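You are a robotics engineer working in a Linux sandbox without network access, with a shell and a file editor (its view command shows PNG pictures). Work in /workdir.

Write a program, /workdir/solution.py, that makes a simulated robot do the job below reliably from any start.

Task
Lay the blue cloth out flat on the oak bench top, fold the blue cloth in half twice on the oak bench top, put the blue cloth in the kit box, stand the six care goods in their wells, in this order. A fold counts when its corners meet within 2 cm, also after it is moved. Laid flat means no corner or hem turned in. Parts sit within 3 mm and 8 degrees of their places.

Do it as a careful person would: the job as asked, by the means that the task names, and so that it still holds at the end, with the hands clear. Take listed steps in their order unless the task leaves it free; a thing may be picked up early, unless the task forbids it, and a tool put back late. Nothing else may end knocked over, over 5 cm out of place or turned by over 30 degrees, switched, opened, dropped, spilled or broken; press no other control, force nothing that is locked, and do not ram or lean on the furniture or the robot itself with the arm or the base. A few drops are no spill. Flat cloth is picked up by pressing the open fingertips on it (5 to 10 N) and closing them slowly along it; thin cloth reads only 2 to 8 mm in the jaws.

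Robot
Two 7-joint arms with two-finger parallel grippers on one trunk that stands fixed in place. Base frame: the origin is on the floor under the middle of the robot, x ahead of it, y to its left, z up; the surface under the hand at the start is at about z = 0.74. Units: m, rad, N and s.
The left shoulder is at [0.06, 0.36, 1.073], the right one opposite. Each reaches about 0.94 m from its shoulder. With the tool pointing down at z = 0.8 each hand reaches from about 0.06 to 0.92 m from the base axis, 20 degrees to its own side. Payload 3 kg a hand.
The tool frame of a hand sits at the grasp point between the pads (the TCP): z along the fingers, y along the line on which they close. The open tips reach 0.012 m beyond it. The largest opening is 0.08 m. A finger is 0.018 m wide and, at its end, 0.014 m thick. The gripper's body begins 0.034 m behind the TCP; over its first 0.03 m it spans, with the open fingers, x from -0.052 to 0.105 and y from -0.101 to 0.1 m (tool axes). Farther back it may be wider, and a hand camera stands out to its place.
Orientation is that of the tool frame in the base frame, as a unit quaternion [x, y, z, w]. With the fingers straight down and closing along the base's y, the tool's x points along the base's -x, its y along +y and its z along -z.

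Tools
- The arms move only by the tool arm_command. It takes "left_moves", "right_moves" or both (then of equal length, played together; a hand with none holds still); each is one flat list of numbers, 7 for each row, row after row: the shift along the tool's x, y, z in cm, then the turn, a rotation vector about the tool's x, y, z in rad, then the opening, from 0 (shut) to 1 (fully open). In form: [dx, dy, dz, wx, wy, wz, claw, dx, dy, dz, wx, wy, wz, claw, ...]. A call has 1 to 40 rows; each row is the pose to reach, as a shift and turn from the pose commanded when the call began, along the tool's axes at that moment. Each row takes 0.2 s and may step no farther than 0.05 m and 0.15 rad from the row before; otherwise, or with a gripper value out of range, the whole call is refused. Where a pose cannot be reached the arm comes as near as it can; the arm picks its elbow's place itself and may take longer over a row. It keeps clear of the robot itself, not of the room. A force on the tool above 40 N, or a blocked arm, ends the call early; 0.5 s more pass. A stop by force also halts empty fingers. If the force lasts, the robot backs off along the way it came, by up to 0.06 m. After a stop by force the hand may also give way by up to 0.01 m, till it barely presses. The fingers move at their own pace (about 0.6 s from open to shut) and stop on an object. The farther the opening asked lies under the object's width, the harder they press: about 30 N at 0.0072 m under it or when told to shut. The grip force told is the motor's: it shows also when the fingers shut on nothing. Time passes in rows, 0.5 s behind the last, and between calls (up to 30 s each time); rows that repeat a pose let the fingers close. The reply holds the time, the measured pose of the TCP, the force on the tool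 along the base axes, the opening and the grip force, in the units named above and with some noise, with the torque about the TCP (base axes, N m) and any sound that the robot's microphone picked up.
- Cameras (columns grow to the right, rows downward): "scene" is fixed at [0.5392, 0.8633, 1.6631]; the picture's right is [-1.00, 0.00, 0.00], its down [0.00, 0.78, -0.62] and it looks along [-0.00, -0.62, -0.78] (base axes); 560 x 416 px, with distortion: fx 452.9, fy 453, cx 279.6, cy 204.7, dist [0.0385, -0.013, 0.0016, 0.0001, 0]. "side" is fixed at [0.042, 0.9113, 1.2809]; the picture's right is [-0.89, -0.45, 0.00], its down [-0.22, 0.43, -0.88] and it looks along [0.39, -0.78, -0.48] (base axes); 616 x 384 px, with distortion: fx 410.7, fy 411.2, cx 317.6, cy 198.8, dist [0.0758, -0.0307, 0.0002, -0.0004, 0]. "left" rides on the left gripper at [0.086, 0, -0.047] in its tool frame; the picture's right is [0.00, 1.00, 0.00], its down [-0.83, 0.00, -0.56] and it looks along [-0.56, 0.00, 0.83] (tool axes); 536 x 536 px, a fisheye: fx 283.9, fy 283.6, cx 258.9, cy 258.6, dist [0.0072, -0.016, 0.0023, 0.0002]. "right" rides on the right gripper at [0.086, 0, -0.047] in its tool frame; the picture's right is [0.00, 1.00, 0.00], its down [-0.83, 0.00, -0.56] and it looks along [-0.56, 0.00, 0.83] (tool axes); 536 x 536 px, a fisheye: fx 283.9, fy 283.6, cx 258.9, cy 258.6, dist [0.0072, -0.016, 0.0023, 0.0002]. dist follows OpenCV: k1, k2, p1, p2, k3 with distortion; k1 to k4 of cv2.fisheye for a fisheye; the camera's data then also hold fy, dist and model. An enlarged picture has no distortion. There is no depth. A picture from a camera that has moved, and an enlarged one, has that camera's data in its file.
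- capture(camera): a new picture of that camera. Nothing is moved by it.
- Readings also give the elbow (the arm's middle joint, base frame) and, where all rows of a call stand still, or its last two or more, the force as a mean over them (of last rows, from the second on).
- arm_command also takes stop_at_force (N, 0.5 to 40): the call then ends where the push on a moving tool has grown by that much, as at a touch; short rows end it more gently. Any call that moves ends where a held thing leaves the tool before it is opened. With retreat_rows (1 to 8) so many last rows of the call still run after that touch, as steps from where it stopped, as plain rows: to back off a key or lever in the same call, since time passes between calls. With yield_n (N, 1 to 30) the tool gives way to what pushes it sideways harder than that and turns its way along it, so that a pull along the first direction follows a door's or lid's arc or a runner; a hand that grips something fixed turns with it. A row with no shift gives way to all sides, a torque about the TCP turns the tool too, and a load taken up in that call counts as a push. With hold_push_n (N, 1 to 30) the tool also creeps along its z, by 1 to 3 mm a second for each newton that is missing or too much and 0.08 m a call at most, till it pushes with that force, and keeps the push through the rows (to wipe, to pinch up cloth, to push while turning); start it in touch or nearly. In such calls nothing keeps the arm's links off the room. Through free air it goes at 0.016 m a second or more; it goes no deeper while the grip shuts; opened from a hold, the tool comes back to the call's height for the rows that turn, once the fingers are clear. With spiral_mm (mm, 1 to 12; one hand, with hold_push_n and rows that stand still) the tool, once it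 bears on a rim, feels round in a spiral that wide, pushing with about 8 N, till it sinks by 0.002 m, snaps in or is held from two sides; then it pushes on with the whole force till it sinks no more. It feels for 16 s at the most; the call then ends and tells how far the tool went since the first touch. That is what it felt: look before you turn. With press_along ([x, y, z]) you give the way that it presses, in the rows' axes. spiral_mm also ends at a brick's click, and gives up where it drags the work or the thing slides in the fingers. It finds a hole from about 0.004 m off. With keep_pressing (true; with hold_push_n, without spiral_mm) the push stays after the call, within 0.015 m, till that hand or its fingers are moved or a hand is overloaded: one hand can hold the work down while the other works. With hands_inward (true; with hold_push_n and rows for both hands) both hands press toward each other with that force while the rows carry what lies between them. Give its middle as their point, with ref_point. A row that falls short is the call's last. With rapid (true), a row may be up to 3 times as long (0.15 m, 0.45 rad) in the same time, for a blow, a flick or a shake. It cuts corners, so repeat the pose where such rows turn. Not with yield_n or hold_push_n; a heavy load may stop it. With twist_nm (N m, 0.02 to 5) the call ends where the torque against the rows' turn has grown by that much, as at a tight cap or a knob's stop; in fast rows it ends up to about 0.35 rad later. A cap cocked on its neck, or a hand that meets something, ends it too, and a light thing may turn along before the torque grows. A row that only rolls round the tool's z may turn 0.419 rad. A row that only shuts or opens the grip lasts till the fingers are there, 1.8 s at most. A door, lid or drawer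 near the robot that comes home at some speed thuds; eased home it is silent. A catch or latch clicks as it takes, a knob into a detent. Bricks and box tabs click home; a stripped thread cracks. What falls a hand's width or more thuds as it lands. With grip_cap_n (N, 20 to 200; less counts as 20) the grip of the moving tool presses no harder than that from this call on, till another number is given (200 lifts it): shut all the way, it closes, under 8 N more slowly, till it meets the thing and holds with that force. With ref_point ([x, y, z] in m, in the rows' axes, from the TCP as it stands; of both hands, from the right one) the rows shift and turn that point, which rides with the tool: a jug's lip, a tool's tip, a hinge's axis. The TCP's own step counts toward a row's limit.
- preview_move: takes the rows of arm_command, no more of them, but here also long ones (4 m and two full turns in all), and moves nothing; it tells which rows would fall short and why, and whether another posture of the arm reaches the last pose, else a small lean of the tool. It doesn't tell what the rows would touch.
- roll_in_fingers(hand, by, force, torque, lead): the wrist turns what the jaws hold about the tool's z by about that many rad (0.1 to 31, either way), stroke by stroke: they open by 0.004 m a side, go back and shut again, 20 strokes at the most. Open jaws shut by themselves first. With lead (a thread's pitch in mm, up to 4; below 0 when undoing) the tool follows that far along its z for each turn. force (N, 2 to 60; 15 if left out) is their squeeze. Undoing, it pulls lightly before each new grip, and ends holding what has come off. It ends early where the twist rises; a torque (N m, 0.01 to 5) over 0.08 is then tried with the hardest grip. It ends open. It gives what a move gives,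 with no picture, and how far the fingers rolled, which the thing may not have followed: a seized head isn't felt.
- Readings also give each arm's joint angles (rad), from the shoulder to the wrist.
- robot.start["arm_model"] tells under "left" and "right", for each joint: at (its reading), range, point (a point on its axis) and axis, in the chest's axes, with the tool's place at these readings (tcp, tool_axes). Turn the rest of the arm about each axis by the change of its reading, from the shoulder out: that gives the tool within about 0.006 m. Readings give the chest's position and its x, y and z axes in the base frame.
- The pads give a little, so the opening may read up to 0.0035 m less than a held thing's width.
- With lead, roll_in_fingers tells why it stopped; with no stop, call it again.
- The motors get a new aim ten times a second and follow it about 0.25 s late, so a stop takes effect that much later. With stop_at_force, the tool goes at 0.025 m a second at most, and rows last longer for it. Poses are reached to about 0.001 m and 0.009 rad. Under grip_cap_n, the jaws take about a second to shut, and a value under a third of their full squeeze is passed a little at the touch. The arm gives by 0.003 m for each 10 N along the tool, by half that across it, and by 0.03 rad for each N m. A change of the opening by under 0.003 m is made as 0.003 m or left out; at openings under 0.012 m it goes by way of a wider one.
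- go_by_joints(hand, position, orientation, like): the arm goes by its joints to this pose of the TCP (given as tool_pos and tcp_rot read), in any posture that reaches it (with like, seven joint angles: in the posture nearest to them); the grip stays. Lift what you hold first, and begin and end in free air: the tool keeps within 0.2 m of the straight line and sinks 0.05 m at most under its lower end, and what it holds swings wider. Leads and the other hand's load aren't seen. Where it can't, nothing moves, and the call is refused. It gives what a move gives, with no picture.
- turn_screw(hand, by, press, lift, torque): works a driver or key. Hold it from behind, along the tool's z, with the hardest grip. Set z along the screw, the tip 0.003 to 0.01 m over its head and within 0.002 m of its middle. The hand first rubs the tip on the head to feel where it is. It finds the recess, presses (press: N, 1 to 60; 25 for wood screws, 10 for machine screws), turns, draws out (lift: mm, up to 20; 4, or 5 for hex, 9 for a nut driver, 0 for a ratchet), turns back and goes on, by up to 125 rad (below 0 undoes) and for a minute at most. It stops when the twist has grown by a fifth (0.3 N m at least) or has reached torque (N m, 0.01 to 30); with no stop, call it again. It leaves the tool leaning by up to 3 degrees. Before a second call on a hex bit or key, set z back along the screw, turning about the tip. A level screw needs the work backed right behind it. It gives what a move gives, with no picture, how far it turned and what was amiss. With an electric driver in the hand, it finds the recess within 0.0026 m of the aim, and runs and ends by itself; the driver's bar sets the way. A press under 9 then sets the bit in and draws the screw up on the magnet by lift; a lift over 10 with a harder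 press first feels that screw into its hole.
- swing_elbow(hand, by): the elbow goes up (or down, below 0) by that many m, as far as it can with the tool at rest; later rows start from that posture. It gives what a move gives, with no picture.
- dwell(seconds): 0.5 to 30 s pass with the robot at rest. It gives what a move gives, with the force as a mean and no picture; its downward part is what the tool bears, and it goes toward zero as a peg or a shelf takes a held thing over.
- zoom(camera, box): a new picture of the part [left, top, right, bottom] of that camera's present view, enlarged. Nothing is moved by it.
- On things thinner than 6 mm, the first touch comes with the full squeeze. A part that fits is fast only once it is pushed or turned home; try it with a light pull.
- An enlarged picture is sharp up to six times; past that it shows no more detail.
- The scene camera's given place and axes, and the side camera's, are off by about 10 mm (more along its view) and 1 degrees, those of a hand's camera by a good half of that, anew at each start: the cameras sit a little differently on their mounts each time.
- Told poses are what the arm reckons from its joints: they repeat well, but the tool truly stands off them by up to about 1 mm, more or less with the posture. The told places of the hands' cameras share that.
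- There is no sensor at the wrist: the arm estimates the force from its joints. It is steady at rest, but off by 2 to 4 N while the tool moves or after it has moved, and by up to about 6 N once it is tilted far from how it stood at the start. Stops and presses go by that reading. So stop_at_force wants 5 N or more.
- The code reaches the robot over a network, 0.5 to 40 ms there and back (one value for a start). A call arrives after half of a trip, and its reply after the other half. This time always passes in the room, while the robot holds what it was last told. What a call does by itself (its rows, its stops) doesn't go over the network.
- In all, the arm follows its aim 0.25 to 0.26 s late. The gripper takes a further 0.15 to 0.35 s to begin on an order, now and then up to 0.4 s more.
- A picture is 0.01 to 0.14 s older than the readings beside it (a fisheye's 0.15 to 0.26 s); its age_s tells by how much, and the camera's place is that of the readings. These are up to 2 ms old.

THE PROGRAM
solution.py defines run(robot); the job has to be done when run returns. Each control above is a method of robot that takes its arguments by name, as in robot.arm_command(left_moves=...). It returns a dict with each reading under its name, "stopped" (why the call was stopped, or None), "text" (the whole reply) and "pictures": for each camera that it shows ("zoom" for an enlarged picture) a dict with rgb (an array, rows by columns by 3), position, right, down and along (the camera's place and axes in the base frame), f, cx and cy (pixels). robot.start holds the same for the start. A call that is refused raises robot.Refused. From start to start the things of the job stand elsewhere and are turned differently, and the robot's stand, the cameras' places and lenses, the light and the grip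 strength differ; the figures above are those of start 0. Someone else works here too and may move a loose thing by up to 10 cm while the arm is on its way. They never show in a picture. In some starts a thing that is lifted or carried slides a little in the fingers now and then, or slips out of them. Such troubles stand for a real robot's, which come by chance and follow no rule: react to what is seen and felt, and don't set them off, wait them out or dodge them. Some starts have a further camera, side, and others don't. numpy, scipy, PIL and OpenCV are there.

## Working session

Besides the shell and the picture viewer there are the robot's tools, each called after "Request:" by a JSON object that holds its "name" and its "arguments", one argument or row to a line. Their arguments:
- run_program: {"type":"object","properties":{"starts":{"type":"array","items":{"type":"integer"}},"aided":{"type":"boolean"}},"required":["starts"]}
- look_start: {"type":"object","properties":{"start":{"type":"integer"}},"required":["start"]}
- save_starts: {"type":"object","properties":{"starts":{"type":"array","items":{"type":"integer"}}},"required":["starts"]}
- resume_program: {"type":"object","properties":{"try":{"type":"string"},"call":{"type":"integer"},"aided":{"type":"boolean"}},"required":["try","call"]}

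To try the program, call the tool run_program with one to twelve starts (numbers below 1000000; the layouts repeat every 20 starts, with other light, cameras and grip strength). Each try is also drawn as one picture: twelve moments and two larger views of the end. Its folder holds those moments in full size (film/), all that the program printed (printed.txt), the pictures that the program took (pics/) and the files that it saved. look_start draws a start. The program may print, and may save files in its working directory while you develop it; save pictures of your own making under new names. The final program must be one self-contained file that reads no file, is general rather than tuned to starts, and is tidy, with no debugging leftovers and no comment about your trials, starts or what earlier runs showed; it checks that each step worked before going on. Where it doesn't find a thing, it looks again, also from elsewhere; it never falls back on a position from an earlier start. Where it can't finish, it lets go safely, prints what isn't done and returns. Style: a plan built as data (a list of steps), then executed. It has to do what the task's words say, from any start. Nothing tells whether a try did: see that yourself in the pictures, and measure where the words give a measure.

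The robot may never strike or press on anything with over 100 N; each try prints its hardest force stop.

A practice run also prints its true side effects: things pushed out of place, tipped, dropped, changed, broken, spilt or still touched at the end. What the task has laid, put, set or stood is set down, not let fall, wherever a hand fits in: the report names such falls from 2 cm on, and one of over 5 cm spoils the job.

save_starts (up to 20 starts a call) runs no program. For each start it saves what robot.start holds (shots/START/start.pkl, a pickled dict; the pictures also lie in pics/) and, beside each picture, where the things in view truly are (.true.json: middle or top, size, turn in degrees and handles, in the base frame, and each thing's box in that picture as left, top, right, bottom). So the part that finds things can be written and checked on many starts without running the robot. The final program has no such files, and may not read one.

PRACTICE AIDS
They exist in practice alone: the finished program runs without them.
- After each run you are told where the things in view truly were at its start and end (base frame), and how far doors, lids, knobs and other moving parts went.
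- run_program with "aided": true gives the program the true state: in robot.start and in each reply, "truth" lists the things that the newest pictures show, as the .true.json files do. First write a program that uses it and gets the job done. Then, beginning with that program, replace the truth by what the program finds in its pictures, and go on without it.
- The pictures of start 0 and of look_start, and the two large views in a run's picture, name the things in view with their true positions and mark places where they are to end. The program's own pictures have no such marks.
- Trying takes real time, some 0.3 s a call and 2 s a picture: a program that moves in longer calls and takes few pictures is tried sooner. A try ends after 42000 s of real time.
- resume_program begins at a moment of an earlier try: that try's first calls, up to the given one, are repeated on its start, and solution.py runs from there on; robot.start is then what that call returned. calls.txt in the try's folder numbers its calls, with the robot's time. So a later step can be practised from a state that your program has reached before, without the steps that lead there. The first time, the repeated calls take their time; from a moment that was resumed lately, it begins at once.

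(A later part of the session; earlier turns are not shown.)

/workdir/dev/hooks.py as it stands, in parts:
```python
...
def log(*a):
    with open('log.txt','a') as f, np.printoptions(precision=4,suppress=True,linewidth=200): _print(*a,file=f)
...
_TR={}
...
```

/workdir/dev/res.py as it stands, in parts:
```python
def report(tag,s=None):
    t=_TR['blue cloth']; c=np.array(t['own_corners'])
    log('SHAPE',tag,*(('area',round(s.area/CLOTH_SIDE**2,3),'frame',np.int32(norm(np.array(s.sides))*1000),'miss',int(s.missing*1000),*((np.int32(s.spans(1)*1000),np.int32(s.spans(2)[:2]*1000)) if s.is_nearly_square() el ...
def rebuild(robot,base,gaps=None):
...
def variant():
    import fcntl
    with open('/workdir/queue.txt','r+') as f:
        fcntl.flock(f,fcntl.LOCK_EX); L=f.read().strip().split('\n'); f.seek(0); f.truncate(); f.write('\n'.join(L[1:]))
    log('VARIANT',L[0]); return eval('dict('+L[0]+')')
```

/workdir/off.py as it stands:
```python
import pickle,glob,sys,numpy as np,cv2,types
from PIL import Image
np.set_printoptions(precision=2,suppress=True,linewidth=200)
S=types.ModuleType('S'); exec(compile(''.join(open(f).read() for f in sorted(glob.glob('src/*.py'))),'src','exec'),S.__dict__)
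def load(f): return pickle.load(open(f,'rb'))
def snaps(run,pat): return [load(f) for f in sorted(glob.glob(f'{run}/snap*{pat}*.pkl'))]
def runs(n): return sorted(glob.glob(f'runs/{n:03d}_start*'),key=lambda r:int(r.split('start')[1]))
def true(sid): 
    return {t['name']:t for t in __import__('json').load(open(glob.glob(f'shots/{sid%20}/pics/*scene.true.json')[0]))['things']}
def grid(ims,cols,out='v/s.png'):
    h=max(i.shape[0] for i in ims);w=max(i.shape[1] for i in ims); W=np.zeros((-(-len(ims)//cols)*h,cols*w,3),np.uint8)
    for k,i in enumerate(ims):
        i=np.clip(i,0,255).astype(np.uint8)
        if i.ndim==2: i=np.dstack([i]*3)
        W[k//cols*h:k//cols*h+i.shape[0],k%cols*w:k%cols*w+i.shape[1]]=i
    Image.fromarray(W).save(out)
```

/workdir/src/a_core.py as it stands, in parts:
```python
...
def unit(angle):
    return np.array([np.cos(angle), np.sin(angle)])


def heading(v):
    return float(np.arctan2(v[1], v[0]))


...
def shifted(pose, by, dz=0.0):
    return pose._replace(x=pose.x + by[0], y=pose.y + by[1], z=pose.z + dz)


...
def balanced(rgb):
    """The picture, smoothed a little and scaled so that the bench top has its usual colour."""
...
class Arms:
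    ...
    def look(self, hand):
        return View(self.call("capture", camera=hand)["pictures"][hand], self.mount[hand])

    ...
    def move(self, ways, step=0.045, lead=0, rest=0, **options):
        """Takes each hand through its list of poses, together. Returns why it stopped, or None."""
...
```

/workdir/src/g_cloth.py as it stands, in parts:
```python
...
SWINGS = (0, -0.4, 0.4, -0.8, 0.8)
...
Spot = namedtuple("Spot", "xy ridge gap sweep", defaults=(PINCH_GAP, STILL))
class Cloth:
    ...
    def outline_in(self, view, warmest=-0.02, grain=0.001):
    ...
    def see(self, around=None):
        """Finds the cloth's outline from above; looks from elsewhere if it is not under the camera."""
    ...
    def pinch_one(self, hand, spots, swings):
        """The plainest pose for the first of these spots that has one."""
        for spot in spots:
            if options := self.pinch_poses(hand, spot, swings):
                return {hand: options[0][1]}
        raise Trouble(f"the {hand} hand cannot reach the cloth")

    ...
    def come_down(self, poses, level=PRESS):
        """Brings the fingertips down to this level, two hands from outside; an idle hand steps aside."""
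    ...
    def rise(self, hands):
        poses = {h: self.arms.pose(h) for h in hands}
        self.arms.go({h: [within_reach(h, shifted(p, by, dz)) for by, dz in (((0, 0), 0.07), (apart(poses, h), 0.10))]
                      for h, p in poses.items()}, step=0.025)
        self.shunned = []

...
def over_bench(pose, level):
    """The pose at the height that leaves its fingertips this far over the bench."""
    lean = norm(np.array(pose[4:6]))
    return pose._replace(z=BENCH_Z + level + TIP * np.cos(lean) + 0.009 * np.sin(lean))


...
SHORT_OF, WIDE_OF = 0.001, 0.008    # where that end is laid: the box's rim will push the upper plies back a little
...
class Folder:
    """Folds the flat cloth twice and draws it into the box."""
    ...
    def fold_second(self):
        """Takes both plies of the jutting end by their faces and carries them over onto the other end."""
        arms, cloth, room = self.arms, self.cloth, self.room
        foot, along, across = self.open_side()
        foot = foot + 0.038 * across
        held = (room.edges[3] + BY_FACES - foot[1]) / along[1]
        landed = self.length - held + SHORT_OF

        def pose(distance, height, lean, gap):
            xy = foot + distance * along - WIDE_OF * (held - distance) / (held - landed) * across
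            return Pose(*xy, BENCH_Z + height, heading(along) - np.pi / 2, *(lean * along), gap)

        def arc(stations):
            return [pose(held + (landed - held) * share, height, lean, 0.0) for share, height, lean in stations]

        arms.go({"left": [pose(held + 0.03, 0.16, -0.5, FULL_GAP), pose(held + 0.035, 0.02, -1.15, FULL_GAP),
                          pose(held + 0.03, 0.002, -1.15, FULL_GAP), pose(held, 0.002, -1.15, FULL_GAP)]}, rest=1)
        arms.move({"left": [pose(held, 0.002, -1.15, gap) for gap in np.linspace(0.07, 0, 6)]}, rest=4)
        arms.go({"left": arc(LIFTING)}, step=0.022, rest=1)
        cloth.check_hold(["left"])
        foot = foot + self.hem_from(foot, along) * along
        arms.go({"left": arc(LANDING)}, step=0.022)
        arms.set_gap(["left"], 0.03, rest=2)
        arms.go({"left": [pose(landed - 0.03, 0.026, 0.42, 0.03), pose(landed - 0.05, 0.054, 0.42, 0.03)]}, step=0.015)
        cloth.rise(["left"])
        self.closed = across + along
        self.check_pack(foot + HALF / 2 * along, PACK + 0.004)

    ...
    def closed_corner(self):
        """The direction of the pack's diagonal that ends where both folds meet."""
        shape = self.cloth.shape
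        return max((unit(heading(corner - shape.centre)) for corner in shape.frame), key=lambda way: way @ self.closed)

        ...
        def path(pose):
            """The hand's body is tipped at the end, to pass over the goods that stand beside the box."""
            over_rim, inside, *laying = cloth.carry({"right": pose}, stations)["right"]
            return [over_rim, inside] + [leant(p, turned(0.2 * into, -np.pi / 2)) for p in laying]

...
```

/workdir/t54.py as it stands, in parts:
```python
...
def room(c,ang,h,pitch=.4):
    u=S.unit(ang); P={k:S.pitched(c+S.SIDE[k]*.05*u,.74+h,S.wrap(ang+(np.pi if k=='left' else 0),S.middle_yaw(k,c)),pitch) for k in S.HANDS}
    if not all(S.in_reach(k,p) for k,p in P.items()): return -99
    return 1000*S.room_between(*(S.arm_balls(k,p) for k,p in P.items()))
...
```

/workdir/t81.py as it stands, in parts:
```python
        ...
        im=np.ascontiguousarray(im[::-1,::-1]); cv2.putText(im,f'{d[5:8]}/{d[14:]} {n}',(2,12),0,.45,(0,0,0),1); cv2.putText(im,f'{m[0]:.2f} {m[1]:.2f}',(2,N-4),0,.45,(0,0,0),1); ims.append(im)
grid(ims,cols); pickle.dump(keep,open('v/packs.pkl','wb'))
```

```bash
cd /workdir; sed -n 160,195p runs/124_start205/calls.txt | cut -c1-150; echo; sed -n 165,195p runs/124_start197/calls.txt | cut -c1-100; echo; grep -n "" runs/110_start158/calls.txt | sed -n 128,182p | cut -c1-100
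```

```text
160 319.4 s arm_command
161 320.9 s arm_command
162 326.6 s arm_command
163 328.6 s arm_command
164 330.3 s arm_command
165 333.8 s arm_command
166 333.9 s capture
167 338.2 s arm_command
168 339.8 s arm_command
169 346.7 s arm_command
170 347.6 s arm_command
171 351.8 s arm_command
172 352.9 s arm_command
173 354.5 s arm_command
174 355.6 s arm_command
175 357.5 s go_by_joints
176 359.2 s arm_command
177 359.3 s capture
178 361.6 s arm_command
179 361.7 s capture
180 363.4 s go_by_joints
181 367.0 s arm_command
182 367.9 s arm_command
183 370.3 s go_by_joints
184 372.5 s arm_command
185 372.5 s capture
186 374.8 s arm_command
187 374.8 s capture
188 376.2 s arm_command
189 376.2 s capture
190 378.3 s arm_command
191 378.3 s capture
192 379.7 s arm_command
193 381.5 s arm_command
194 383.5 s arm_command
195 386.0 s arm_command

165 330.8 s arm_command
166 332.3 s arm_command
167 337.2 s arm_command
168 339.2 s arm_command
169 340.7 s arm_command
170 344.2 s arm_command
171 344.2 s capture
172 345.4 s go_by_joints
173 350.1 s arm_command
174 351.6 s arm_command
175 357.9 s arm_command
176 358.6 s arm_command
177 362.9 s arm_command
178 364.0 s arm_command
179 365.5 s arm_command
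180 366.6 s arm_command
181 368.5 s go_by_joints
182 370.4 s arm_command
183 370.4 s capture
184 372.8 s arm_command
185 372.8 s capture
186 374.3 s go_by_joints
187 375.1 s arm_command
188 375.8 s arm_command
189 376.6 s arm_command
190 377.3 s arm_command
191 381.3 s arm_command
192 381.4 s capture
193 385.5 s arm_command
194 385.6 s capture
195 390.7 s arm_command

128:128 234.5 s arm_command
129:129 237.2 s arm_command
130:130 237.2 s capture
131:131 240.0 s arm_command
132:132 241.5 s arm_command
133:133 247.2 s arm_command
134:134 249.1 s arm_command
135:135 250.6 s arm_command
136:136 254.5 s arm_command
137:137 254.5 s capture
138:138 258.0 s arm_command
139:139 265.9 s arm_command
140:140 270.4 s arm_command
141:141 272.8 s arm_command
142:142 274.3 s arm_command
143:143 275.8 s arm_command
144:144 279.5 s arm_command
145:145 279.5 s capture
146:146 282.4 s go_by_joints
147:147 284.2 s arm_command
148:148 284.2 s capture
149:149 289.6 s arm_command
150:150 291.1 s arm_command
151:151 295.6 s arm_command
152:152 298.3 s arm_command
153:153 300.2 s arm_command
154:154 301.7 s arm_command
155:155 304.8 s arm_command
156:156 304.8 s capture
157:157 309.2 s arm_command
158:158 310.7 s arm_command
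159:159 315.0 s arm_command
160:160 315.8 s arm_command
161:161 319.9 s arm_command
162:162 321.1 s arm_command
163:163 322.6 s arm_command
164:164 323.7 s arm_command
165:165 325.5 s go_by_joints
166:166 327.2 s arm_command
167:167 327.2 s capture
168:168 329.6 s arm_command
169:169 329.6 s capture
170:170 333.2 s arm_command
171:171 334.1 s arm_command
172:172 336.5 s go_by_joints
173:173 338.6 s arm_command
174:174 338.6 s capture
175:175 341.0 s arm_command
176:176 341.0 s capture
177:177 342.1 s arm_command
178:178 342.1 s capture
179:179 344.2 s arm_command
180:180 344.2 s capture
181:181 345.5 s arm_command
182:182 347.1 s arm_command
```

```bash
cd /workdir; for f in hooks res full x; do echo "#### $f"; cat dev/$f.py | cut -c1-300; done; cat queue.txt; cat r.sh rr.sh rs.sh
```

```text
#### hooks

# ================= development hooks
import time as _time, pickle as _pickle
_T0=_time.time(); _N=[0,0]; _ARMS=[None]; TAG=['']
_print=print
def log(*a):
    with open('log.txt','a') as f, np.printoptions(precision=4,suppress=True,linewidth=200): _print(*a,file=f)
def truth(name):
    for t in _ARMS[0].readings.get('truth') or []:
        if t['name']==name: return t
_TR={}
_call=Arms.call
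def _logged(self,control,**kw):
    _ARMS[0]=self
    try: r=_call(self,control,**kw)
    except Trouble as e:
        log('REFUSED',control,e); raise
    _N[0]+=1
    for t in r.get('truth') or []: _TR[t['name']]=t
    if control in('capture','zoom'):
        _N[1]+=1; cam=kw['camera']; c=truth('blue cloth')
        _pickle.dump({'pic':r['pictures'][cam if control=='capture' else 'zoom'],'cloth':c,'mount':self.mount.get(cam),'truth':r.get('truth'),'st':{k:v for k,v in self.readings.items() if k not in('pictures','text','truth')}},open(f'snap{_N[1]:03d}_{TAG[0]}_{cam}.pkl','wb'))
        log(f'#{_N[0]} snap{_N[1]} {cam} {TAG[0]}',(c.get('own_corners'),c.get('lies_open'),c.get('top_z')) if c else '')
    else:
        hs=[h for h in HANDS if h+'_moves' in kw or kw.get('hand')==h]
        n=max([len(kw.get(h+'_moves',[]))//7 for h in HANDS])
        msg=f"#{_N[0]} {control if control!='arm_command' else ''} n={n} {({k:v for k,v in kw.items() if 'moves' not in k and k not in('like','position','orientation','press_along')}) or ''} real={_time.time()-_T0:.0f} clk={r.get('clock')}"
        if control=='preview_move': msg+=' '+r['text']
        else:
            for h in hs: msg+=f" {h[0].upper()}={np.round(self.pose(h)[:6],4).tolist()} F={r.get(h+'_force')} o={r.get(h+'_opening')} g={r.get(h+'_gripper_force')} e={r.get(h+'_elbow')[1]} q3={r.get(h+'_joint angles')[2]}"
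            if r.get('stopped'): msg+=' STOP '+str(r['stopped'])[:200]
            extra=[l for l in r['text'].split('\n') if any(w in l for w in('short','reach','sound','heard','limit','left the')) and not r.get('stopped')]
            if extra: msg+='\nTEXT '+' | '.join(extra)[:400]
        log(msg)
    return r
Arms.call=_logged
_STARTS={(0.6581,0.2306):0,(0.4804,0.0669):1,(0.483,0.0473):2,(0.5956,0.2632):3,(0.676,0.1743):4,(0.5148,0.1834):5,(0.4802,0.0689):6,(0.5914,0.1984):7,(0.4807,0.2654):8,(0.5423,0.1109):9,(0.6035,0.1539):10,(0.6719,0.0375):11,(0.5235,0.2892):12,(0.5981,0.2269):13,(0.5152,0.0684):14,(0.603,0.1384):15,
def start_id(robot):
    p=np.array(robot.start['left_tool_pos'][:2]); return min(_STARTS.items(),key=lambda kv:np.linalg.norm(p-kv[0]))[1]
def thing(robot,name):
    return [t for t in robot.start['truth'] if t['name']==name][0]
#### res

def report(tag,s=None):
    t=_TR['blue cloth']; c=np.array(t['own_corners'])
    log('SHAPE',tag,*(('area',round(s.area/CLOTH_SIDE**2,3),'frame',np.int32(norm(np.array(s.sides))*1000),'miss',int(s.missing*1000),*((np.int32(s.spans(1)*1000),np.int32(s.spans(2)[:2]*1000)) if s.is_nearly_square() else ()),*(('tips',[round(t.short*1000) for t in s.tips()]) if s.lies_open() else 
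def rebuild(robot,base,gaps=None):
    import glob,re
    a=Arms(robot); room=Room(a); d=f'/workdir/runs/{base}'
    for h in HANDS: a.mount[h]=_pickle.load(open(sorted(glob.glob(f'{d}/snap*see*_{h}.pkl'))[-1],'rb'))['mount']
    l=[l for l in open(d+'/log.txt') if l.startswith('edges')][0]; v=np.array(list(map(float,re.findall(r'-?\d+\.\d*',l))))
    room.edges,room.bay,room.work=v[:4],v[4:6],v[6:8]; a.walls=(v[1]+.005,v[2]-.005)
    room.wells={g:room.bay+[0,-.145] for g in GOODS}
    for f in sorted(glob.glob(f'{d}/snap*.pkl')):
        for t in _pickle.load(open(f,'rb'))['truth'] or []: _TR[t['name']]=t
    room.goods={g:np.array(_TR[g.name]['centre'][:2]) for g in GOODS}
    C=Cloth(a,room); C.shape=True
    a.asked_gap={h:a.gap(h) if a.gap(h)>.01 else 0.0 for h in HANDS}
    return a,room,C
def variant():
    import fcntl
    with open('/workdir/queue.txt','r+') as f:
        fcntl.flock(f,fcntl.LOCK_EX); L=f.read().strip().split('\n'); f.seek(0); f.truncate(); f.write('\n'.join(L[1:]))
    log('VARIANT',L[0]); return eval('dict('+L[0]+')')
#### full
import sys as _sys
V={}
def minutes(): return (_time.time()-_T0)/60
def safely(fn,*a,**k):
    try: fn(*a,**k)
    except Late: raise
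    except Exception as e: log('HOOKERR',repr(e))
def after(owner,name,fn):
    f=getattr(owner,name) if owner else globals()[name]
    def g(*a,**k):
        r=f(*a,**k); safely(fn,r,*a,**k); return r
    setattr(owner,name,g) if owner else globals().__setitem__(name,g)
def before(owner,name,fn):
    f=getattr(owner,name)
    def g(*a,**k): safely(fn,*a,**k); return f(*a,**k)
    setattr(owner,name,g)
def found(good,p):
    t=_TR.get(good.name)
    if t: log('found',good.name,'stands' if stands(p) else 'lies','fit',round(p.fit,2),'err',np.round((middle_of_good(good,p)-t['centre'])*1000,1),'tilt',t.get('tilt'),round(np.degrees(np.arccos(p.axis[2]))),'yaw',t.get('yaw'),round(np.degrees(heading(p.axis))))
_K=[0]; _ACT=['']
def _seen(s,*a,**k):
    who=_sys._getframe(3).f_code.co_name; up=_sys._getframe(4).f_code.co_name
    tag={'fold_first':'f1','check_stowed':'box','check_pack':{'fold_second':'f2','smooth_pack':'sm'}.get(up,'f3')}.get(who)
    if not tag: tag=_K[0]; _K[0]+=1
    if 'blue cloth' in _TR: report(tag,s)
after(Cloth,'see',_seen)
after(Room,'survey',lambda r,s:log('edges',s.edges,'bay',s.bay,'work',s.work))
after(None,'locate',lambda r,v,g,*a:found(g,r))
after(None,'fit_slide',lambda r,v,g,f:log('slide',round((r.foot-f)[2]*1000),'fit',round(r.fit,2)))
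after(Room,'follow_box',lambda r,*a,**k:log('follow',r))
after(None,'fit_level',lambda r,s,p:_sys._getframe(3).f_code.co_name=='hover_over' and found(s[0].good,r))
before(Goods,'grip',lambda s,pl,p,h:log('pick',h.good.name,np.array(p[:6]),h[1:]))
before(Goods,'release',lambda s:log('release',np.array(s.arms.pose('right')[:3])))
before(Cloth,'check_hold',lambda s,hs:log('hold',{h:s.arms.gap(h) for h in hs}))
before(Spreader,'stroke',lambda s,e:_ACT.__setitem__(0,('BRUSH ' if max(t.short for t in e)>BLUNT else 'SMOOTH ')+str([round(t.short*1000) for t in e])+f' D={norm(e[0].xy-e[1].xy)*1000:.0f}'))
after(Room,'measure_left_edge',lambda r,s,v:log('RES edge',s.edges[3],np.round(_TR['blue cloth']['own_corners'],3).tolist()))
before(Spreader,'tow',lambda s,sh,aloft:_ACT.__setitem__(0,f'TOW {aloft}'))
before(Spreader,'stretch_and_lay',lambda s,sh,p,o:_ACT.__setitem__(0,f'LAY {o} {s.stalls}'))
def _down(s,poses,*a): log(_ACT[0] or 'DOWN',[np.array(p[:4]) for p in (poses or {}).values()]); _ACT[0]=''
before(Cloth,'come_down',_down)
def _curls(r,s):
    c=np.array(_TR['blue cloth']['own_corners']); log('CURLS',[(int(round(1000*k)),int(round(1000*(c[np.argmin(norm(c[:,:2]-xy)),2]-.74)))) for k,xy in r])
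after(Cloth,'curls',_curls)
after(Folder,'hem_from',lambda r,*a:log('HEM',round(r*1000),np.int32((np.array(_TR['blue cloth']['own_corners'])[:,1]-a[1][1])*1000)))
def print(*a): _print(*a); log('TROUBLE' if a[0].startswith('while') else 'FAILED' if a[0].startswith('could') else 'RESULT',*a)
class Late(BaseException): pass
def _way(r,s,l): log("WAY",r)
after(Folder,"lower_side",_way)
def _late(*a):
    if minutes()>V.get('limit',85): raise Late
before(Spreader,'rehang',_late); before(Spreader,'stroke',_late)
def traced(plan):
    def act(step):
        log('STEP',step.name,'call',_N[0]); TAG[0]='see_'+'-'.join(step.name.split()[:3:2]+step.name.split()[-1:]); step.action()
    return [s._replace(action=partial(act,s)) for s in plan]
def topple(a,room,G,C,seed):
    R='right'; rng=np.random.default_rng(seed)
    s=C.see(); poses=C.pinch_one('left',[Spot(s.middle,0.,.05)],(0,.5,-.5,1,-1)); C.pinch(poses); a.go(C.carry(poses,[(s.middle,.2,0),(room.work+[0,.38],.1,0),(room.work+[0,.38],.04,0)])); a.set_gap(['left'],.05)
    for k,g in enumerate(GOODS):
        TAG[0]='top'
        try:
            G.pick(g,G.find(g)); p=a.pose(R); xy=xy_of(p)+(room.wells[g]-xy_of(p))*rng.uniform(.2,1.1); xy[0]=max(xy[0],room.edges[0]+.15)
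            a.reach(within_reach(R,pitched(xy,.85,p.yaw,.5,0.))); a.set_gap([R],.07); a.call('dwell',seconds=2); a.look(R); log('LYING',_TR[g.name])
        except Trouble as e: log('TOPPLE',e)
def run(robot):
    V.update(variant()); globals().update({k:v for k,v in V.items() if k.isupper()}); a=Arms(robot); plan=make_plan(a); room=plan[0].action.__self__; G=plan[-2].action.__self__; C=plan[7].action.__self__.cloth; plan=traced(plan)
    try:
        if V.get('topple'): execute(plan[:1]); topple(a,room,G,C,V['topple']); log('UNDONE',execute(plan[-8:-1]))
        elif V.get('loop'):
            execute(plan[:7])
            while True: log('UNDONE',execute(plan[7:-8])); _late()
        elif V.get('quick'): execute(plan[:1]); C.see(); log('UNDONE',execute(plan[-3:-2]))
        else: log('UNDONE',execute(plan))
    except Late: log('LATE')
    a.travel({h:parked(h) for h in HANDS}); a.call('capture',camera='scene')
    for g in GOODS: t=_TR[g.name]; log('END',g.name,t['centre'],t.get('tilt'),np.round((t['centre'][:2]-room.wells[g])*1000))
    report('end')
def _late2(*a):
    if minutes()>V.get('limit',85)+12: raise Late
before(Goods,'stand_in_well',_late2)
#### x
def run(robot):
    V.update(variant()); g=V.get; globals().update({k:v for k,v in V.items() if k.isupper()}); a,room,C=rebuild(robot,g('base','077_start136')); F=Folder(C); room.look_at_box=lambda:None
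    TAG[0]='see'; cam=[h for h in HANDS if h in robot.start['pictures']]; cam=cam[0] if len(cam)==1 else g('cam','left'); s=C.shape=C.outline_in(a.look(cam)); report('pre',s)
    F.closed=np.array([np.sign(s.centre[0]-np.mean(_TR['blue cloth']['own_corners'],0)[0]),0]); F.length=norm(np.subtract(*F.open_corners())); log('RES closed',F.closed,F.length,F.lane())
    for n in g('steps',('slide_over_edge','fold_second','smooth_pack','bring_to_box','stow')):
        if isinstance(n,float): globals()['OVER_PACK']=n; n='smooth_pack'
        try: log('CALL',n,_N[0]); getattr(F,n)()
        except Trouble as e:
            log('TROUBLE',e)
            if 'lie on' not in str(e): break
        if g('close') and n in g('close'): closeups(F,.75,'left')
#!/bin/bash
for n in "$@"; do grep -hE '^(VARIANT|RES|hold|SHAPE|Trace|TROUB)' runs/${n}_start*/log.txt | sed 's/| open.*top \([0-9.]*\) .*/top \1/' | cut -c1-150; done
#!/bin/sh
for r in "$@"; do for d in runs/${r}_*; do echo "== $d"; grep -E "VARIANT|SHAPE|RES|CALL|STOP|Error|TROUBLE" $d/log.txt | cut -c1-230; done; done
#!/bin/sh
for r in "$@"; do f=$(ls runs/${r}_start*/log.txt); echo "$r $(grep -o 'real=[0-9]*' $f | tail -1)"; grep -h 'RES\|VARIANT\|STOP' $f | cut -c1-170; done
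```

```bash
cd /workdir; cat > t82.py <<'E'
from off import *
import json,re,os
K=[f for f,first in pickle.load(open('v/packs.pkl','rb')) if first and re.search('runs/12[34]',f)]; ims=[]
for f in K[4:]:
    d=os.path.dirname(f); n=int(os.path.basename(f).split('_')[0])
    P=sorted((int(os.path.basename(g).split('_')[0]),g) for g in glob.glob(d+'/*_left.json'))
    P=[g for m,g in P if n-22<m<n and json.load(open(g))['position'][2]<.95]
    if not P: continue
    im=np.array(Image.open(P[-1][:-4]+'png').convert('RGB')); im=cv2.resize(np.clip(S.balanced(im)*1.15,0,255).astype(np.uint8)[60:,30:506],(315,315),interpolation=cv2.INTER_AREA)
    cv2.putText(im,f'{d[5:8]}/{d[14:17]} {n}',(2,14),0,.5,(255,0,0),1); ims.append(im)
grid(ims,6)
E
python3 t82.py
```

```text
(no output)
```

View /workdir/v/s.png

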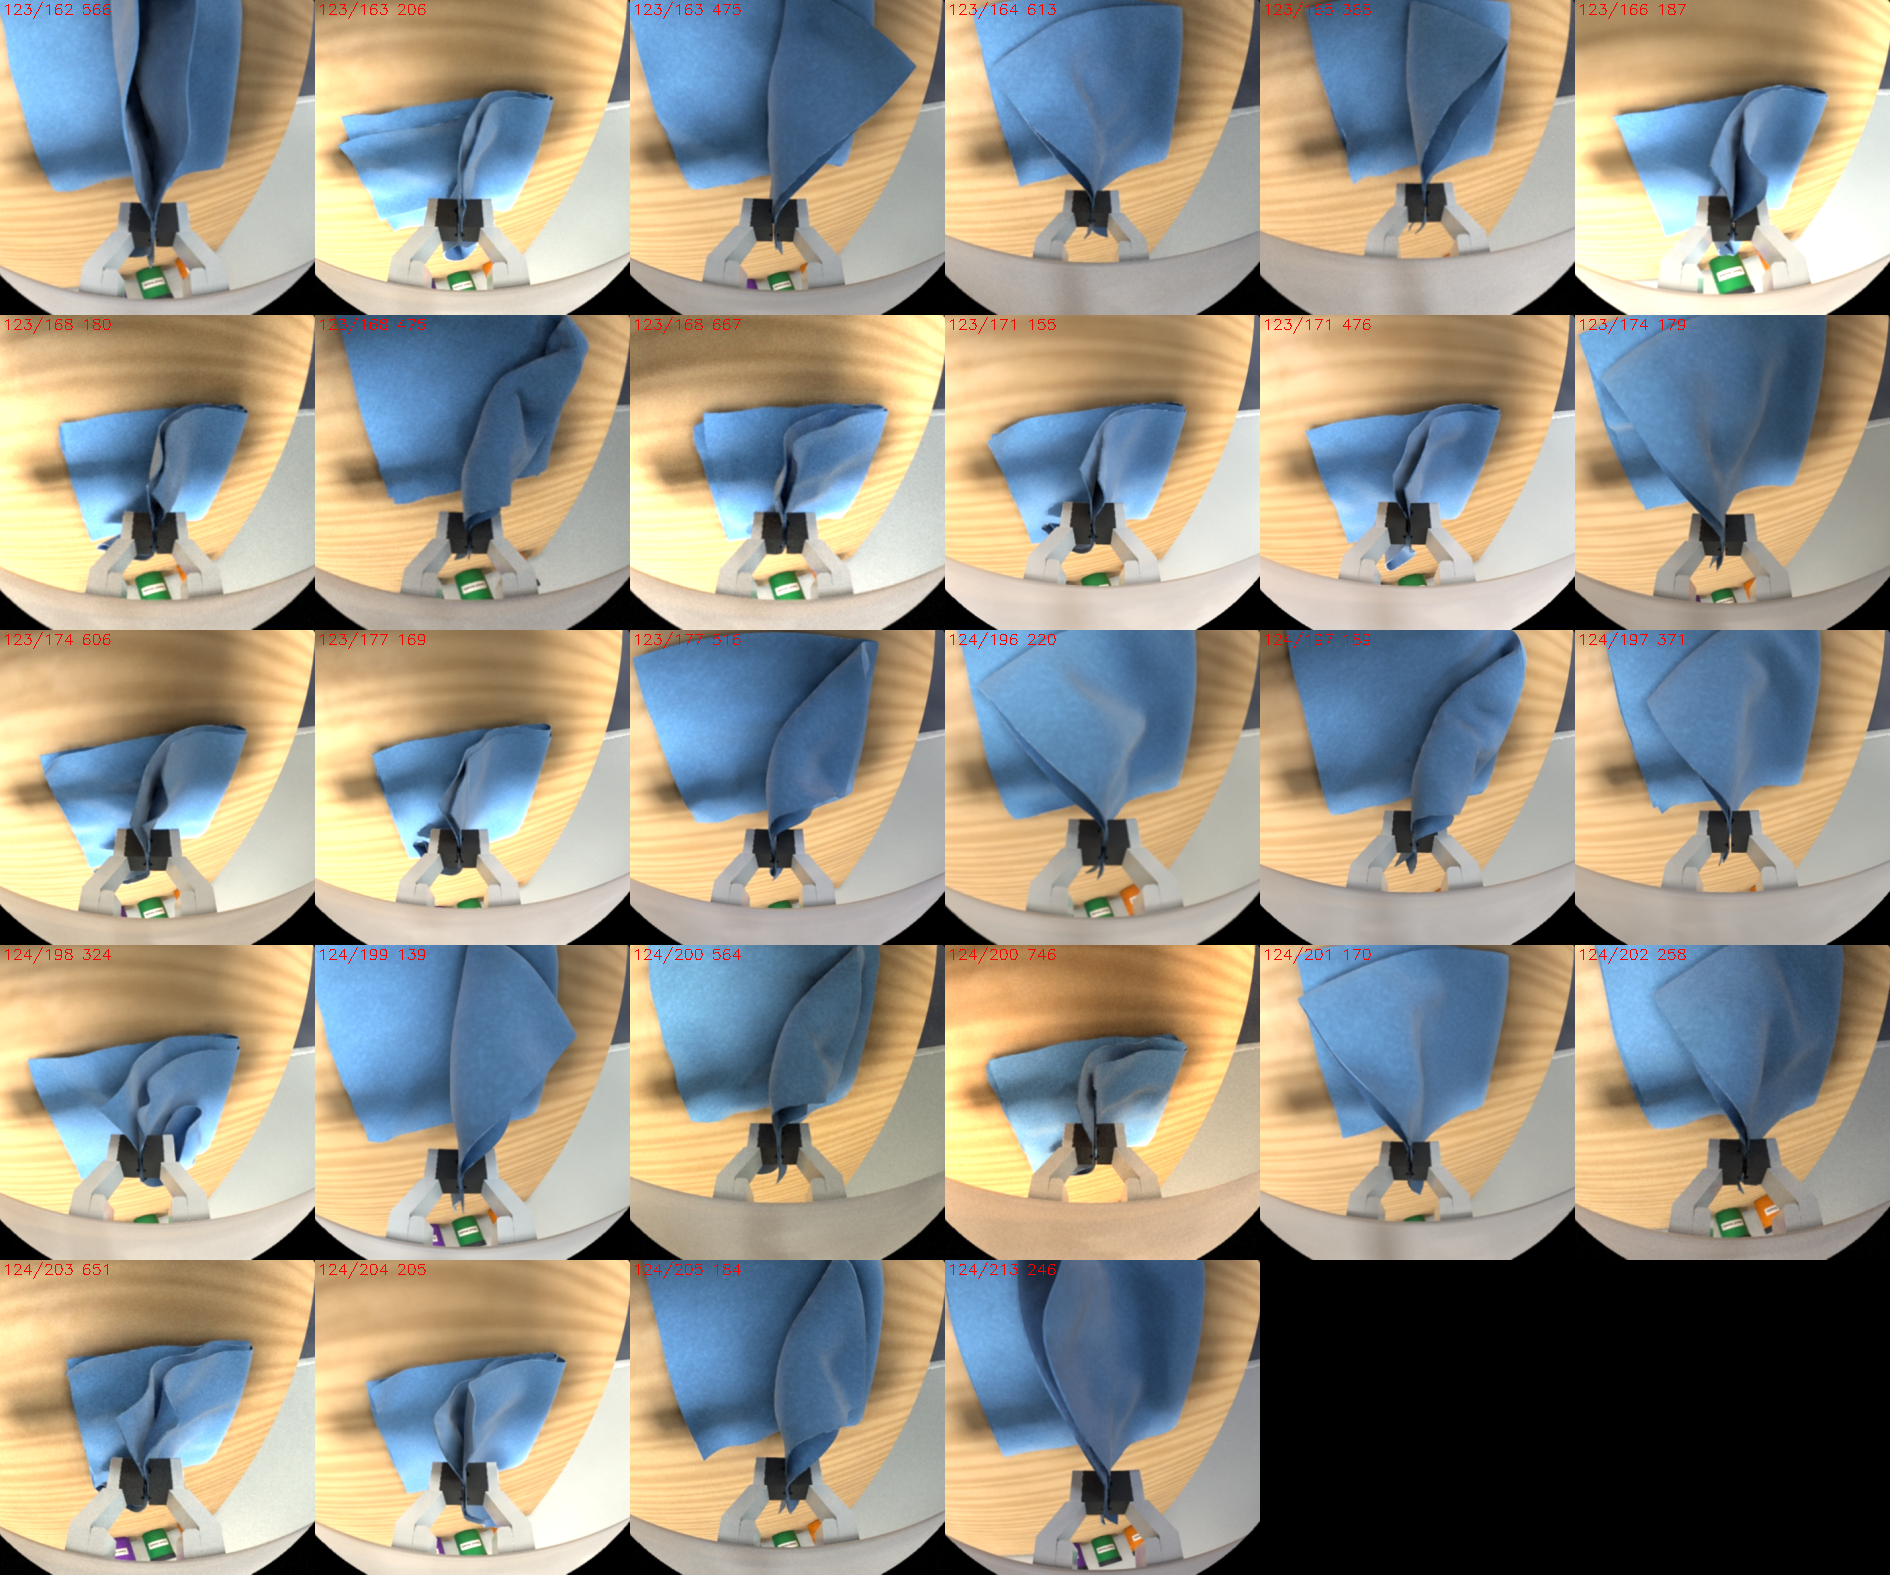

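```bash
cd /workdir; for r in 182 188; do echo == $r; grep -nE "^(STEP|RES|SHAPE f|WAY|HEM)" runs/120_start$r/log.txt | sed -n 8,20p | cut -c1-170; done; diff <(sed -n '/def fold_second/,/def hem_from/p' runs/120_start182/solution.py) <(sed -n '/def fold_second/,/def hem_from/p' src/g_cloth.py); grep -E "^(LIFTING|LANDING|JUT|SHORT_OF|BY_FACES)" runs/120_start182/solution.py; grep -E "^#1[6-9][0-9] " runs/120_start182/log.txt | cut -c1-130 | head -40; sed -n 165,195p runs/120_start182/calls.txt | tr '\n' ';'
```

```text
== 182
53:STEP lay the cloth out flat call 39
166:STEP fold the cloth in half call 129
171:WAY [-1  0]
187:SHAPE f1 area 0.499 frame [144 291] miss 5 | open 0.49 top 0.753 [282   5 288   8 281 289] [[-2, 139, -1], [-2, -143, -1], [1, -142, 3], [2, 146, 1]]
188:STEP slide the cloth's end over the bench's edge call 144
197:RES edge 0.5075889391203232 [[0.557, 0.524, 0.733], [0.56, 0.242, 0.741], [0.564, 0.245, 0.745], [0.561, 0.532, 0.741]]
198:STEP fold the cloth in half again call 151
204:HEM 0 [70  0  1 61]
211:SHAPE f2 area 0.246 frame [145 146] miss 11 | open 0.25 top 0.77 [10  2 12 14 10 10] [[-2, 2, 7], [-1, 2, -3], [1, 4, -3], [0, -8, -3]]
212:STEP smooth the folded cloth call 161
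221:STEP slide the folded cloth to the kit box call 167
234:SHAPE f3 area 0.248 frame [145 148] miss 8 | open 0.25 top 0.762 [ 8  2 11 12  8 10] [[-1, -1, 6], [-2, -1, -2], [-3, 1, -2], [8, 1, -2]]
235:STEP put the cloth in the kit box call 177
== 188
87:STEP lay the cloth out flat call 69
158:STEP fold the cloth in half call 126
163:WAY [-1  0]
179:SHAPE f1 area 0.505 frame [144 295] miss 8 | open 0.5 top 0.754 [279   1 283   9 279 283] [[-2, 138, -2], [1, -140, -2], [1, -140, -1], [2, 142, 6]]
180:STEP slide the cloth's end over the bench's edge call 141
189:RES edge 0.6611185163486706 [[0.547, 0.672, 0.734], [0.551, 0.394, 0.741], [0.551, 0.394, 0.742], [0.552, 0.679, 0.745]]
190:STEP fold the cloth in half again call 148
196:HEM -2 [70  2  4 60]
203:SHAPE f2 area 0.254 frame [145 147] miss 6 | open 0.25 top 0.774 [13  3  5 12 12  5] [[-4, 5, 7], [0, -1, -5], [2, 1, -3], [0, -5, -1]]
204:STEP smooth the folded cloth call 158
214:STEP slide the folded cloth to the kit box call 165
226:SHAPE f3 area 0.255 frame [146 146] miss 5 | open 0.25 top 0.768 [11  3  5 10 10  5] [[-4, -4, 6], [1, 1, -4], [-1, 3, -2], [4, 1, 0]]
227:STEP put the cloth in the kit box call 174
JUT = 0.021                     # of the oblong's end over the bench's edge; a longer end would droop and stay bent
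BY_FACES = 0.016                # from that edge to the hand that takes the end by its faces
SHORT_OF, WIDE_OF = 0.005, 0.004    # where that end is laid: the box's rim will push the upper plies back a little
LIFTING = ((0.04, 0.03, -0.75), (0.25, 0.075, -0.3), (0.5, 0.09, 0.0), (0.8, 0.07, 0.3))
LANDING = ((0.97, 0.04, 0.42), (1.0, 0.023, 0.42))
#160  n=16  real=617 clk=328.7 L=[0.5245, 0.2367, 1.0403, -1.5679, 0.0079, 0.4481] F=[0.9, -1.3, 0.8] o=0.0801 g=0.0 e=0.336 q3=0.
#161 snap32 left see_fold-cloth-again ([[0.559, 0.24, 0.751], [0.56, 0.24, 0.741], [0.562, 0.242, 0.741], [0.561, 0.23, 0.741]], 0
#162  n=13  real=622 clk=332.5 L=[0.5133, 0.2839, 0.7701, -0.784, -0.0074, 0.0031] F=[-0.8, -3.6, 0.4] o=0.0 g=23.6 e=0.318 q3=-0.
#163  n=5  real=627 clk=334.0 L=[0.5147, 0.2832, 0.7579, -0.784, 0.0008, 0.0018] F=[-0.2, -1.1, 0.9] o=0.0 g=23.2 e=0.316 q3=-0.04
#164  n=11  real=633 clk=336.7 L=[0.5749, 0.2234, 0.7584, -0.784, 0.0015, 0.0037] F=[-0.7, -0.9, -1.1] o=0.0 g=23.6 e=0.2899 q3=-0
#165  n=5  real=634 clk=338.2 L=[0.5743, 0.2239, 0.8582, -0.784, 0.0015, 0.0037] F=[1.2, -1.9, -1.9] o=0.0 g=23.1 e=0.3098 q3=-0.0
#166  n=10  real=636 clk=340.7 L=[0.4944, 0.2284, 1.0407, -1.5635, -0.0059, 0.4436] F=[0.3, -2.9, -0.9] o=0.0801 g=0.1 e=0.3431 q3
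#167 snap33 left see_smooth-folded-cloth ([[0.559, 0.239, 0.748], [0.56, 0.24, 0.741], [0.562, 0.242, 0.741], [0.562, 0.23, 0.741]
#168  n=6  real=638 clk=342.5 R=[0.5036, -0.3471, 0.9302, 1.5694, 0.0055, -0.2952] F=[-2.1, 1.4, 0.4] o=0.0801 g=0.2 e=-0.3511 q3=
#169 snap34 right see_slide-folded-box ([[0.559, 0.239, 0.748], [0.56, 0.24, 0.741], [0.562, 0.242, 0.741], [0.562, 0.23, 0.741]],
#170  n=11  real=641 clk=345.6 L=[0.4946, 0.3052, 0.7694, -1.9578, 0.0044, 0.0006] F=[-0.9, -0.6, -1.3] o=0.0699 g=0.1 e=0.3121 q3
#171  n=5  real=646 clk=347.1 L=[0.4941, 0.3051, 0.7557, -1.9506, -0.0044, -0.0006] F=[-0.8, -0.9, 2.0] o=0.0699 g=0.2 e=0.3108 q3
#172  n=24 {'hold_push_n': 10} real=664 clk=352.5 L=[0.6632, 0.0012, 0.755, -0.3763, 0.0059, -0.0011] F=[-2.4, 1.1, 10.6] o=0.0699
#173  n=7  real=670 clk=354.4 L=[0.663, 0.0011, 0.7552, -0.3783, 0.0043, 0.0012] F=[-0.6, -0.9, 3.7] o=0.0699 g=0.0 e=0.1489 q3=-0
#174  n=5  real=672 clk=355.9 L=[0.6629, 0.001, 0.8531, -0.3783, 0.0023, 0.0016] F=[0.8, 1.0, -0.7] o=0.0699 g=0.0 e=0.1651 q3=-0.
#175  n=15  real=674 clk=359.6 L=[0.5788, 0.5194, 0.9605, -1.568, -0.0042, 0.0014] F=[-0.6, 0.1, 0.1] o=0.0801 g=0.1 e=0.364 q3=-0
#176 snap35 right see_slide-folded-box ([[0.729, 0.067, 0.749], [0.728, 0.067, 0.741], [0.727, 0.069, 0.741], [0.738, 0.069, 0.741
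#177 go_by_joints n=0 {'hand': 'left'} real=676 clk=361.4 L=[0.5788, 0.5194, 0.9602, -1.568, -0.0042, -0.0042] F=[-0.2, -0.9, -0.5
#178  n=13  real=679 clk=364.9 L=[0.5801, 0.5199, 0.96, -1.568, -0.0028, 0.0057] F=[0.3, -4.3, -0.8] o=0.0801 g=0.0 e=0.395 q3=-0.
#179  n=5  real=682 clk=366.4 R=[0.6076, -0.0565, 0.7534, 0.7796, -0.0008, 0.0018] F=[-0.9, -1.1, 2.9] o=0.0601 g=0.0 e=-0.2541 q3
#180  n=17 {'hold_push_n': 7} real=700 clk=373.3 R=[0.6086, -0.0564, 0.7531, 0.777, 0.0063, 0.0004] F=[-0.9, -0.9, 7.2] o=0.0036 g
#181  n=1  real=703 clk=374.2 R=[0.6077, -0.0571, 0.7804, 0.777, 0.0008, -0.0018] F=[-1.4, 0.2, 0.1] o=0.0036 g=23.0 e=-0.2591 q3=
#182  n=18  real=720 clk=378.3 R=[0.4468, -0.3262, 0.7675, 0.7894, -0.2162, 0.0706] F=[-1.2, 0.8, 0.3] o=0.0036 g=22.9 e=-0.3769 q
#183  n=1  real=724 clk=379.4 R=[0.4469, -0.3262, 0.7676, 0.7894, -0.2162, 0.0706] F=[-1.4, 0.7, 0.5] o=0.0237 g=0.0 e=-0.3769 q3=
#184  n=5  real=727 clk=380.9 R=[0.4471, -0.3263, 0.868, 0.7894, -0.2162, 0.0706] F=[-1.1, -0.2, -0.2] o=0.0237 g=0.0 e=-0.357 q3=
#185  n=10  real=729 clk=383.4 R=[0.5042, -0.3462, 0.9295, 1.5694, -0.0002, -0.3008] F=[-1.7, 1.1, 1.1] o=0.0801 g=0.1 e=-0.348 q3
#186 snap36 right see_put-cloth-box ([[0.568, -0.21, 0.752], [0.57, -0.21, 0.745], [0.57, -0.211, 0.745], [0.578, -0.209, 0.746]],
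#187  n=8  real=731 clk=385.8 L=[0.58, 0.52, 0.96, -1.5736, 0.0057, -0.0] F=[-0.7, -1.5, -0.1] o=0.0801 g=0.0 e=0.395 q3=-0.017 R=
#188 snap37 right see_put-cloth-box ([[0.568, -0.21, 0.752], [0.57, -0.21, 0.745], [0.57, -0.211, 0.745], [0.578, -0.209, 0.746]],
#189 go_by_joints n=0 {'hand': 'right'} real=732 clk=386.9 R=[0.5026, -0.192, 1.0408, 1.5679, -0.0006, -0.4447] F=[-1.9, 0.7, 0.2]
#190  n=1  real=733 clk=387.8 L=[0.5798, 0.5201, 0.9902, -1.5736, 0.0057, -0.0] F=[1.4, -2.9, 0.0] o=0.0801 g=0.2 e=0.3911 q3=-0.0
#191  n=1  real=733 clk=388.4 R=[0.5025, -0.1921, 1.0408, 1.5664, 0.0005, -0.4464] F=[-2.0, 0.4, -0.1] o=0.0801 g=0.1 e=-0.32 q3=0
#192  n=1  real=734 clk=389.2 L=[0.58, 0.5203, 1.0198, -1.5736, 0.0028, -0.0] F=[-0.8, -1.5, -0.3] o=0.0801 g=0.0 e=0.388 q3=-0.01
#193  n=1  real=734 clk=389.9 R=[0.5025, -0.1921, 1.0408, 1.5679, -0.0006, -0.4447] F=[-2.2, 0.1, 1.0] o=0.0801 g=0.1 e=-0.32 q3=0
#194 go_by_joints n=0 {'hand': 'right'} real=734 clk=391.0 R=[0.5023, -0.1915, 1.0406, 1.5693, -0.0003, -0.445] F=[-2.1, 1.0, 0.9]
#195  n=14  real=736 clk=394.5 L=[0.5798, 0.0027, 1.0407, -1.5664, -0.0024, 0.4491] F=[-0.1, -0.8, -0.7] o=0.0801 g=0.1 e=0.247 q3
#196 snap38 left see_lay-cloth-flat ([[0.568, -0.21, 0.752], [0.57, -0.21, 0.745], [0.57, -0.211, 0.745], [0.578, -0.209, 0.746]],
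#197  n=14  real=739 clk=398.1 L=[0.5829, 0.5203, 0.96, -1.5736, 0.0014, 0.0014] F=[-0.4, -2.1, -0.7] o=0.0801 g=0.1 e=0.3971 q3=0
#198 snap39 right see_lay-cloth-flat ([[0.568, -0.21, 0.752], [0.57, -0.21, 0.745], [0.57, -0.211, 0.745], [0.578, -0.209, 0.746]]
#199  n=9  real=745 clk=403.2 L=[0.5796, 0.5202, 0.9601, -1.5736, 0.0014, 0.0042] F=[-0.4, -0.4, 1.2] o=0.0801 g=0.1 e=0.3961 q3=0
165 338.2 s arm_command;166 340.7 s arm_command;167 340.7 s capture;168 342.5 s arm_command;169 342.5 s capture;170 345.6 s arm_command;171 347.1 s arm_command;172 352.5 s arm_command;173 354.4 s arm_command;174 355.9 s arm_command;175 359.6 s arm_command;176 359.6 s capture;177 361.4 s go_by_joints;178 364.9 s arm_command;179 366.4 s arm_command;180 373.3 s arm_command;181 374.2 s arm_command;182 378.3 s arm_command;183 379.4 s arm_command;184 380.9 s arm_command;185 383.4 s arm_command;186 383.4 s capture;187 385.8 s arm_command;188 385.8 s capture;189 386.9 s go_by_joints;190 387.8 s arm_command;191 388.4 s arm_command;192 389.2 s arm_command;193 389.9 s arm_command;194 391.0 s go_by_joints;195 394.5 s arm_command;
```

```bash
cd /workdir; python3 - <<'E'
s=open('src/g_cloth.py').read()
s=s.replace("foot = foot + 0.038 * across","foot = foot + HELD_AT * across")
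s=s.replace("SHORT_OF, WIDE_OF =","HELD_AT = 0.038                 # from the oblong's open side to that hand\nSHORT_OF, WIDE_OF =")
open('src/g_cloth.py','w').write(s)
E
cat > dev/f2.py <<'E'
def unflip(F,level=.006,back=.045,reach=.10,gap=0.,step=.008):
    C,a=F.cloth,F.arms; centre=C.shape.centre; cl=F.closed_corner(); out=np.array([cl[0],-cl[1]]); out=max((unit(heading(c-centre)) for c in C.shape.frame),key=lambda w:w@out)
    poses=C.pinch_one('left',[Spot(centre-back*out,heading(out),gap,(back+reach)*out)],SWINGS)
    C.come_down(poses,level); a.move({'left':[over_bench(shifted(poses['left'],(back+reach)*out),level)]},step=step); C.rise(poses)
    TAG[0]='see_un'; report('un',C.see(centre))
def run(robot):
    V.update(variant()); g=V.get; globals().update({k:v for k,v in V.items() if k.isupper()}); base=g('base','120_start182'); a,room,C=rebuild(robot,base); F=Folder(C); room.look_at_box=lambda:None
    import re; room.edges[3]=float(re.search(r'RES edge (\S+)',open(f'/workdir/runs/{base}/log.txt').read()).group(1))
    TAG[0]='see'; s=C.shape=C.outline_in(a.look('left')); report('pre',s)
    F.closed=np.array([np.sign(s.centre[0]-np.mean(_TR['blue cloth']['own_corners'],0)[0]),0]); F.length=g('length',.288)
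    try: F.fold_second()
    except Trouble as e: log('TROUBLE',e)
    for kw in g('un',[{}]):
        if _TR['blue cloth']['top_z']>.76 or kw.pop('force',0): unflip(F,**kw)
    for n in g('steps',()):
        try: getattr(F,n)()
        except Trouble as e: log('TROUBLE',e)
E
./build.sh res full f2; printf '%s\n' "un=[{},dict(level=.0045)]" > queue.txt
```

```text
attr? room min
attr? goods get
unused start_id
unused thing
```

Request:
{"name": "resume_program", "arguments": {
  "try": "120_start182",
  "call": 151,
  "aided": true
}}

```text
start 182: the program ran to its end; ended at 357 s after 23 calls; force stops 0; side effects: none; picture: runs/125_start182/film.png
truly, at the start (base frame, m): blue cloth middle [0.53, 0.279, 0.759], its own corners [[0.459, 0.334, 0.76], [0.521, 0.277, 0.74], [0.5, 0.222, 0.742], [0.576, 0.364, 0.741]], 26% lying open; oak bench top top [0.59, -0.09, 0.74], turned -90.0 degrees; kit box top [0.5, -0.268, 0.744], turned -90.0 degrees; teal wash bottle middle [0.283, -0.321, 0.775], turned 44.0 degrees; yellow wax stick middle [0.377, -0.058, 0.768], turned -34.0 degrees; pink polish jar middle [0.299, -0.205, 0.761], turned 108.0 degrees; red dusting brush middle [0.355, -0.404, 0.768], turned 11.0 degrees; green silk reel middle [0.36, -0.578, 0.763], turned 87.0 degrees; purple pearl vial middle [0.33, -0.513, 0.765], turned -81.0 degrees; navy kit box middle [0.5, -0.32, 0.753], turned -90.0 degrees; purple seed bead jar middle [0.875, 0.23, 0.782], turned -81.0 degrees; green seed bead jar middle [0.885, 0.32, 0.782], turned -90.0 degrees; orange seed bead jar middle [0.87, 0.41, 0.782], turned -99.0 degrees
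truly, at the end (base frame, m): blue cloth middle [0.461, 0.259, 0.745], its own corners [[0.491, 0.15, 0.744], [0.537, 0.221, 0.741], [0.538, 0.221, 0.742], [0.538, 0.198, 0.741]], 31% lying open; oak bench top top [0.59, -0.09, 0.74], turned -90.0 degrees; kit box top [0.5, -0.268, 0.744], turned -90.0 degrees; teal wash bottle middle [0.283, -0.321, 0.775], turned 44.0 degrees; yellow wax stick middle [0.502, -0.54, 0.768], turned -100.0 degrees; pink polish jar middle [0.299, -0.205, 0.761], turned 108.0 degrees; red dusting brush middle [0.355, -0.404, 0.768], turned 11.0 degrees; green silk reel middle [0.36, -0.578, 0.763], turned 87.0 degrees; purple pearl vial middle [0.33, -0.513, 0.765], turned -81.0 degrees; navy kit box middle [0.5, -0.32, 0.753], turned -90.0 degrees
```

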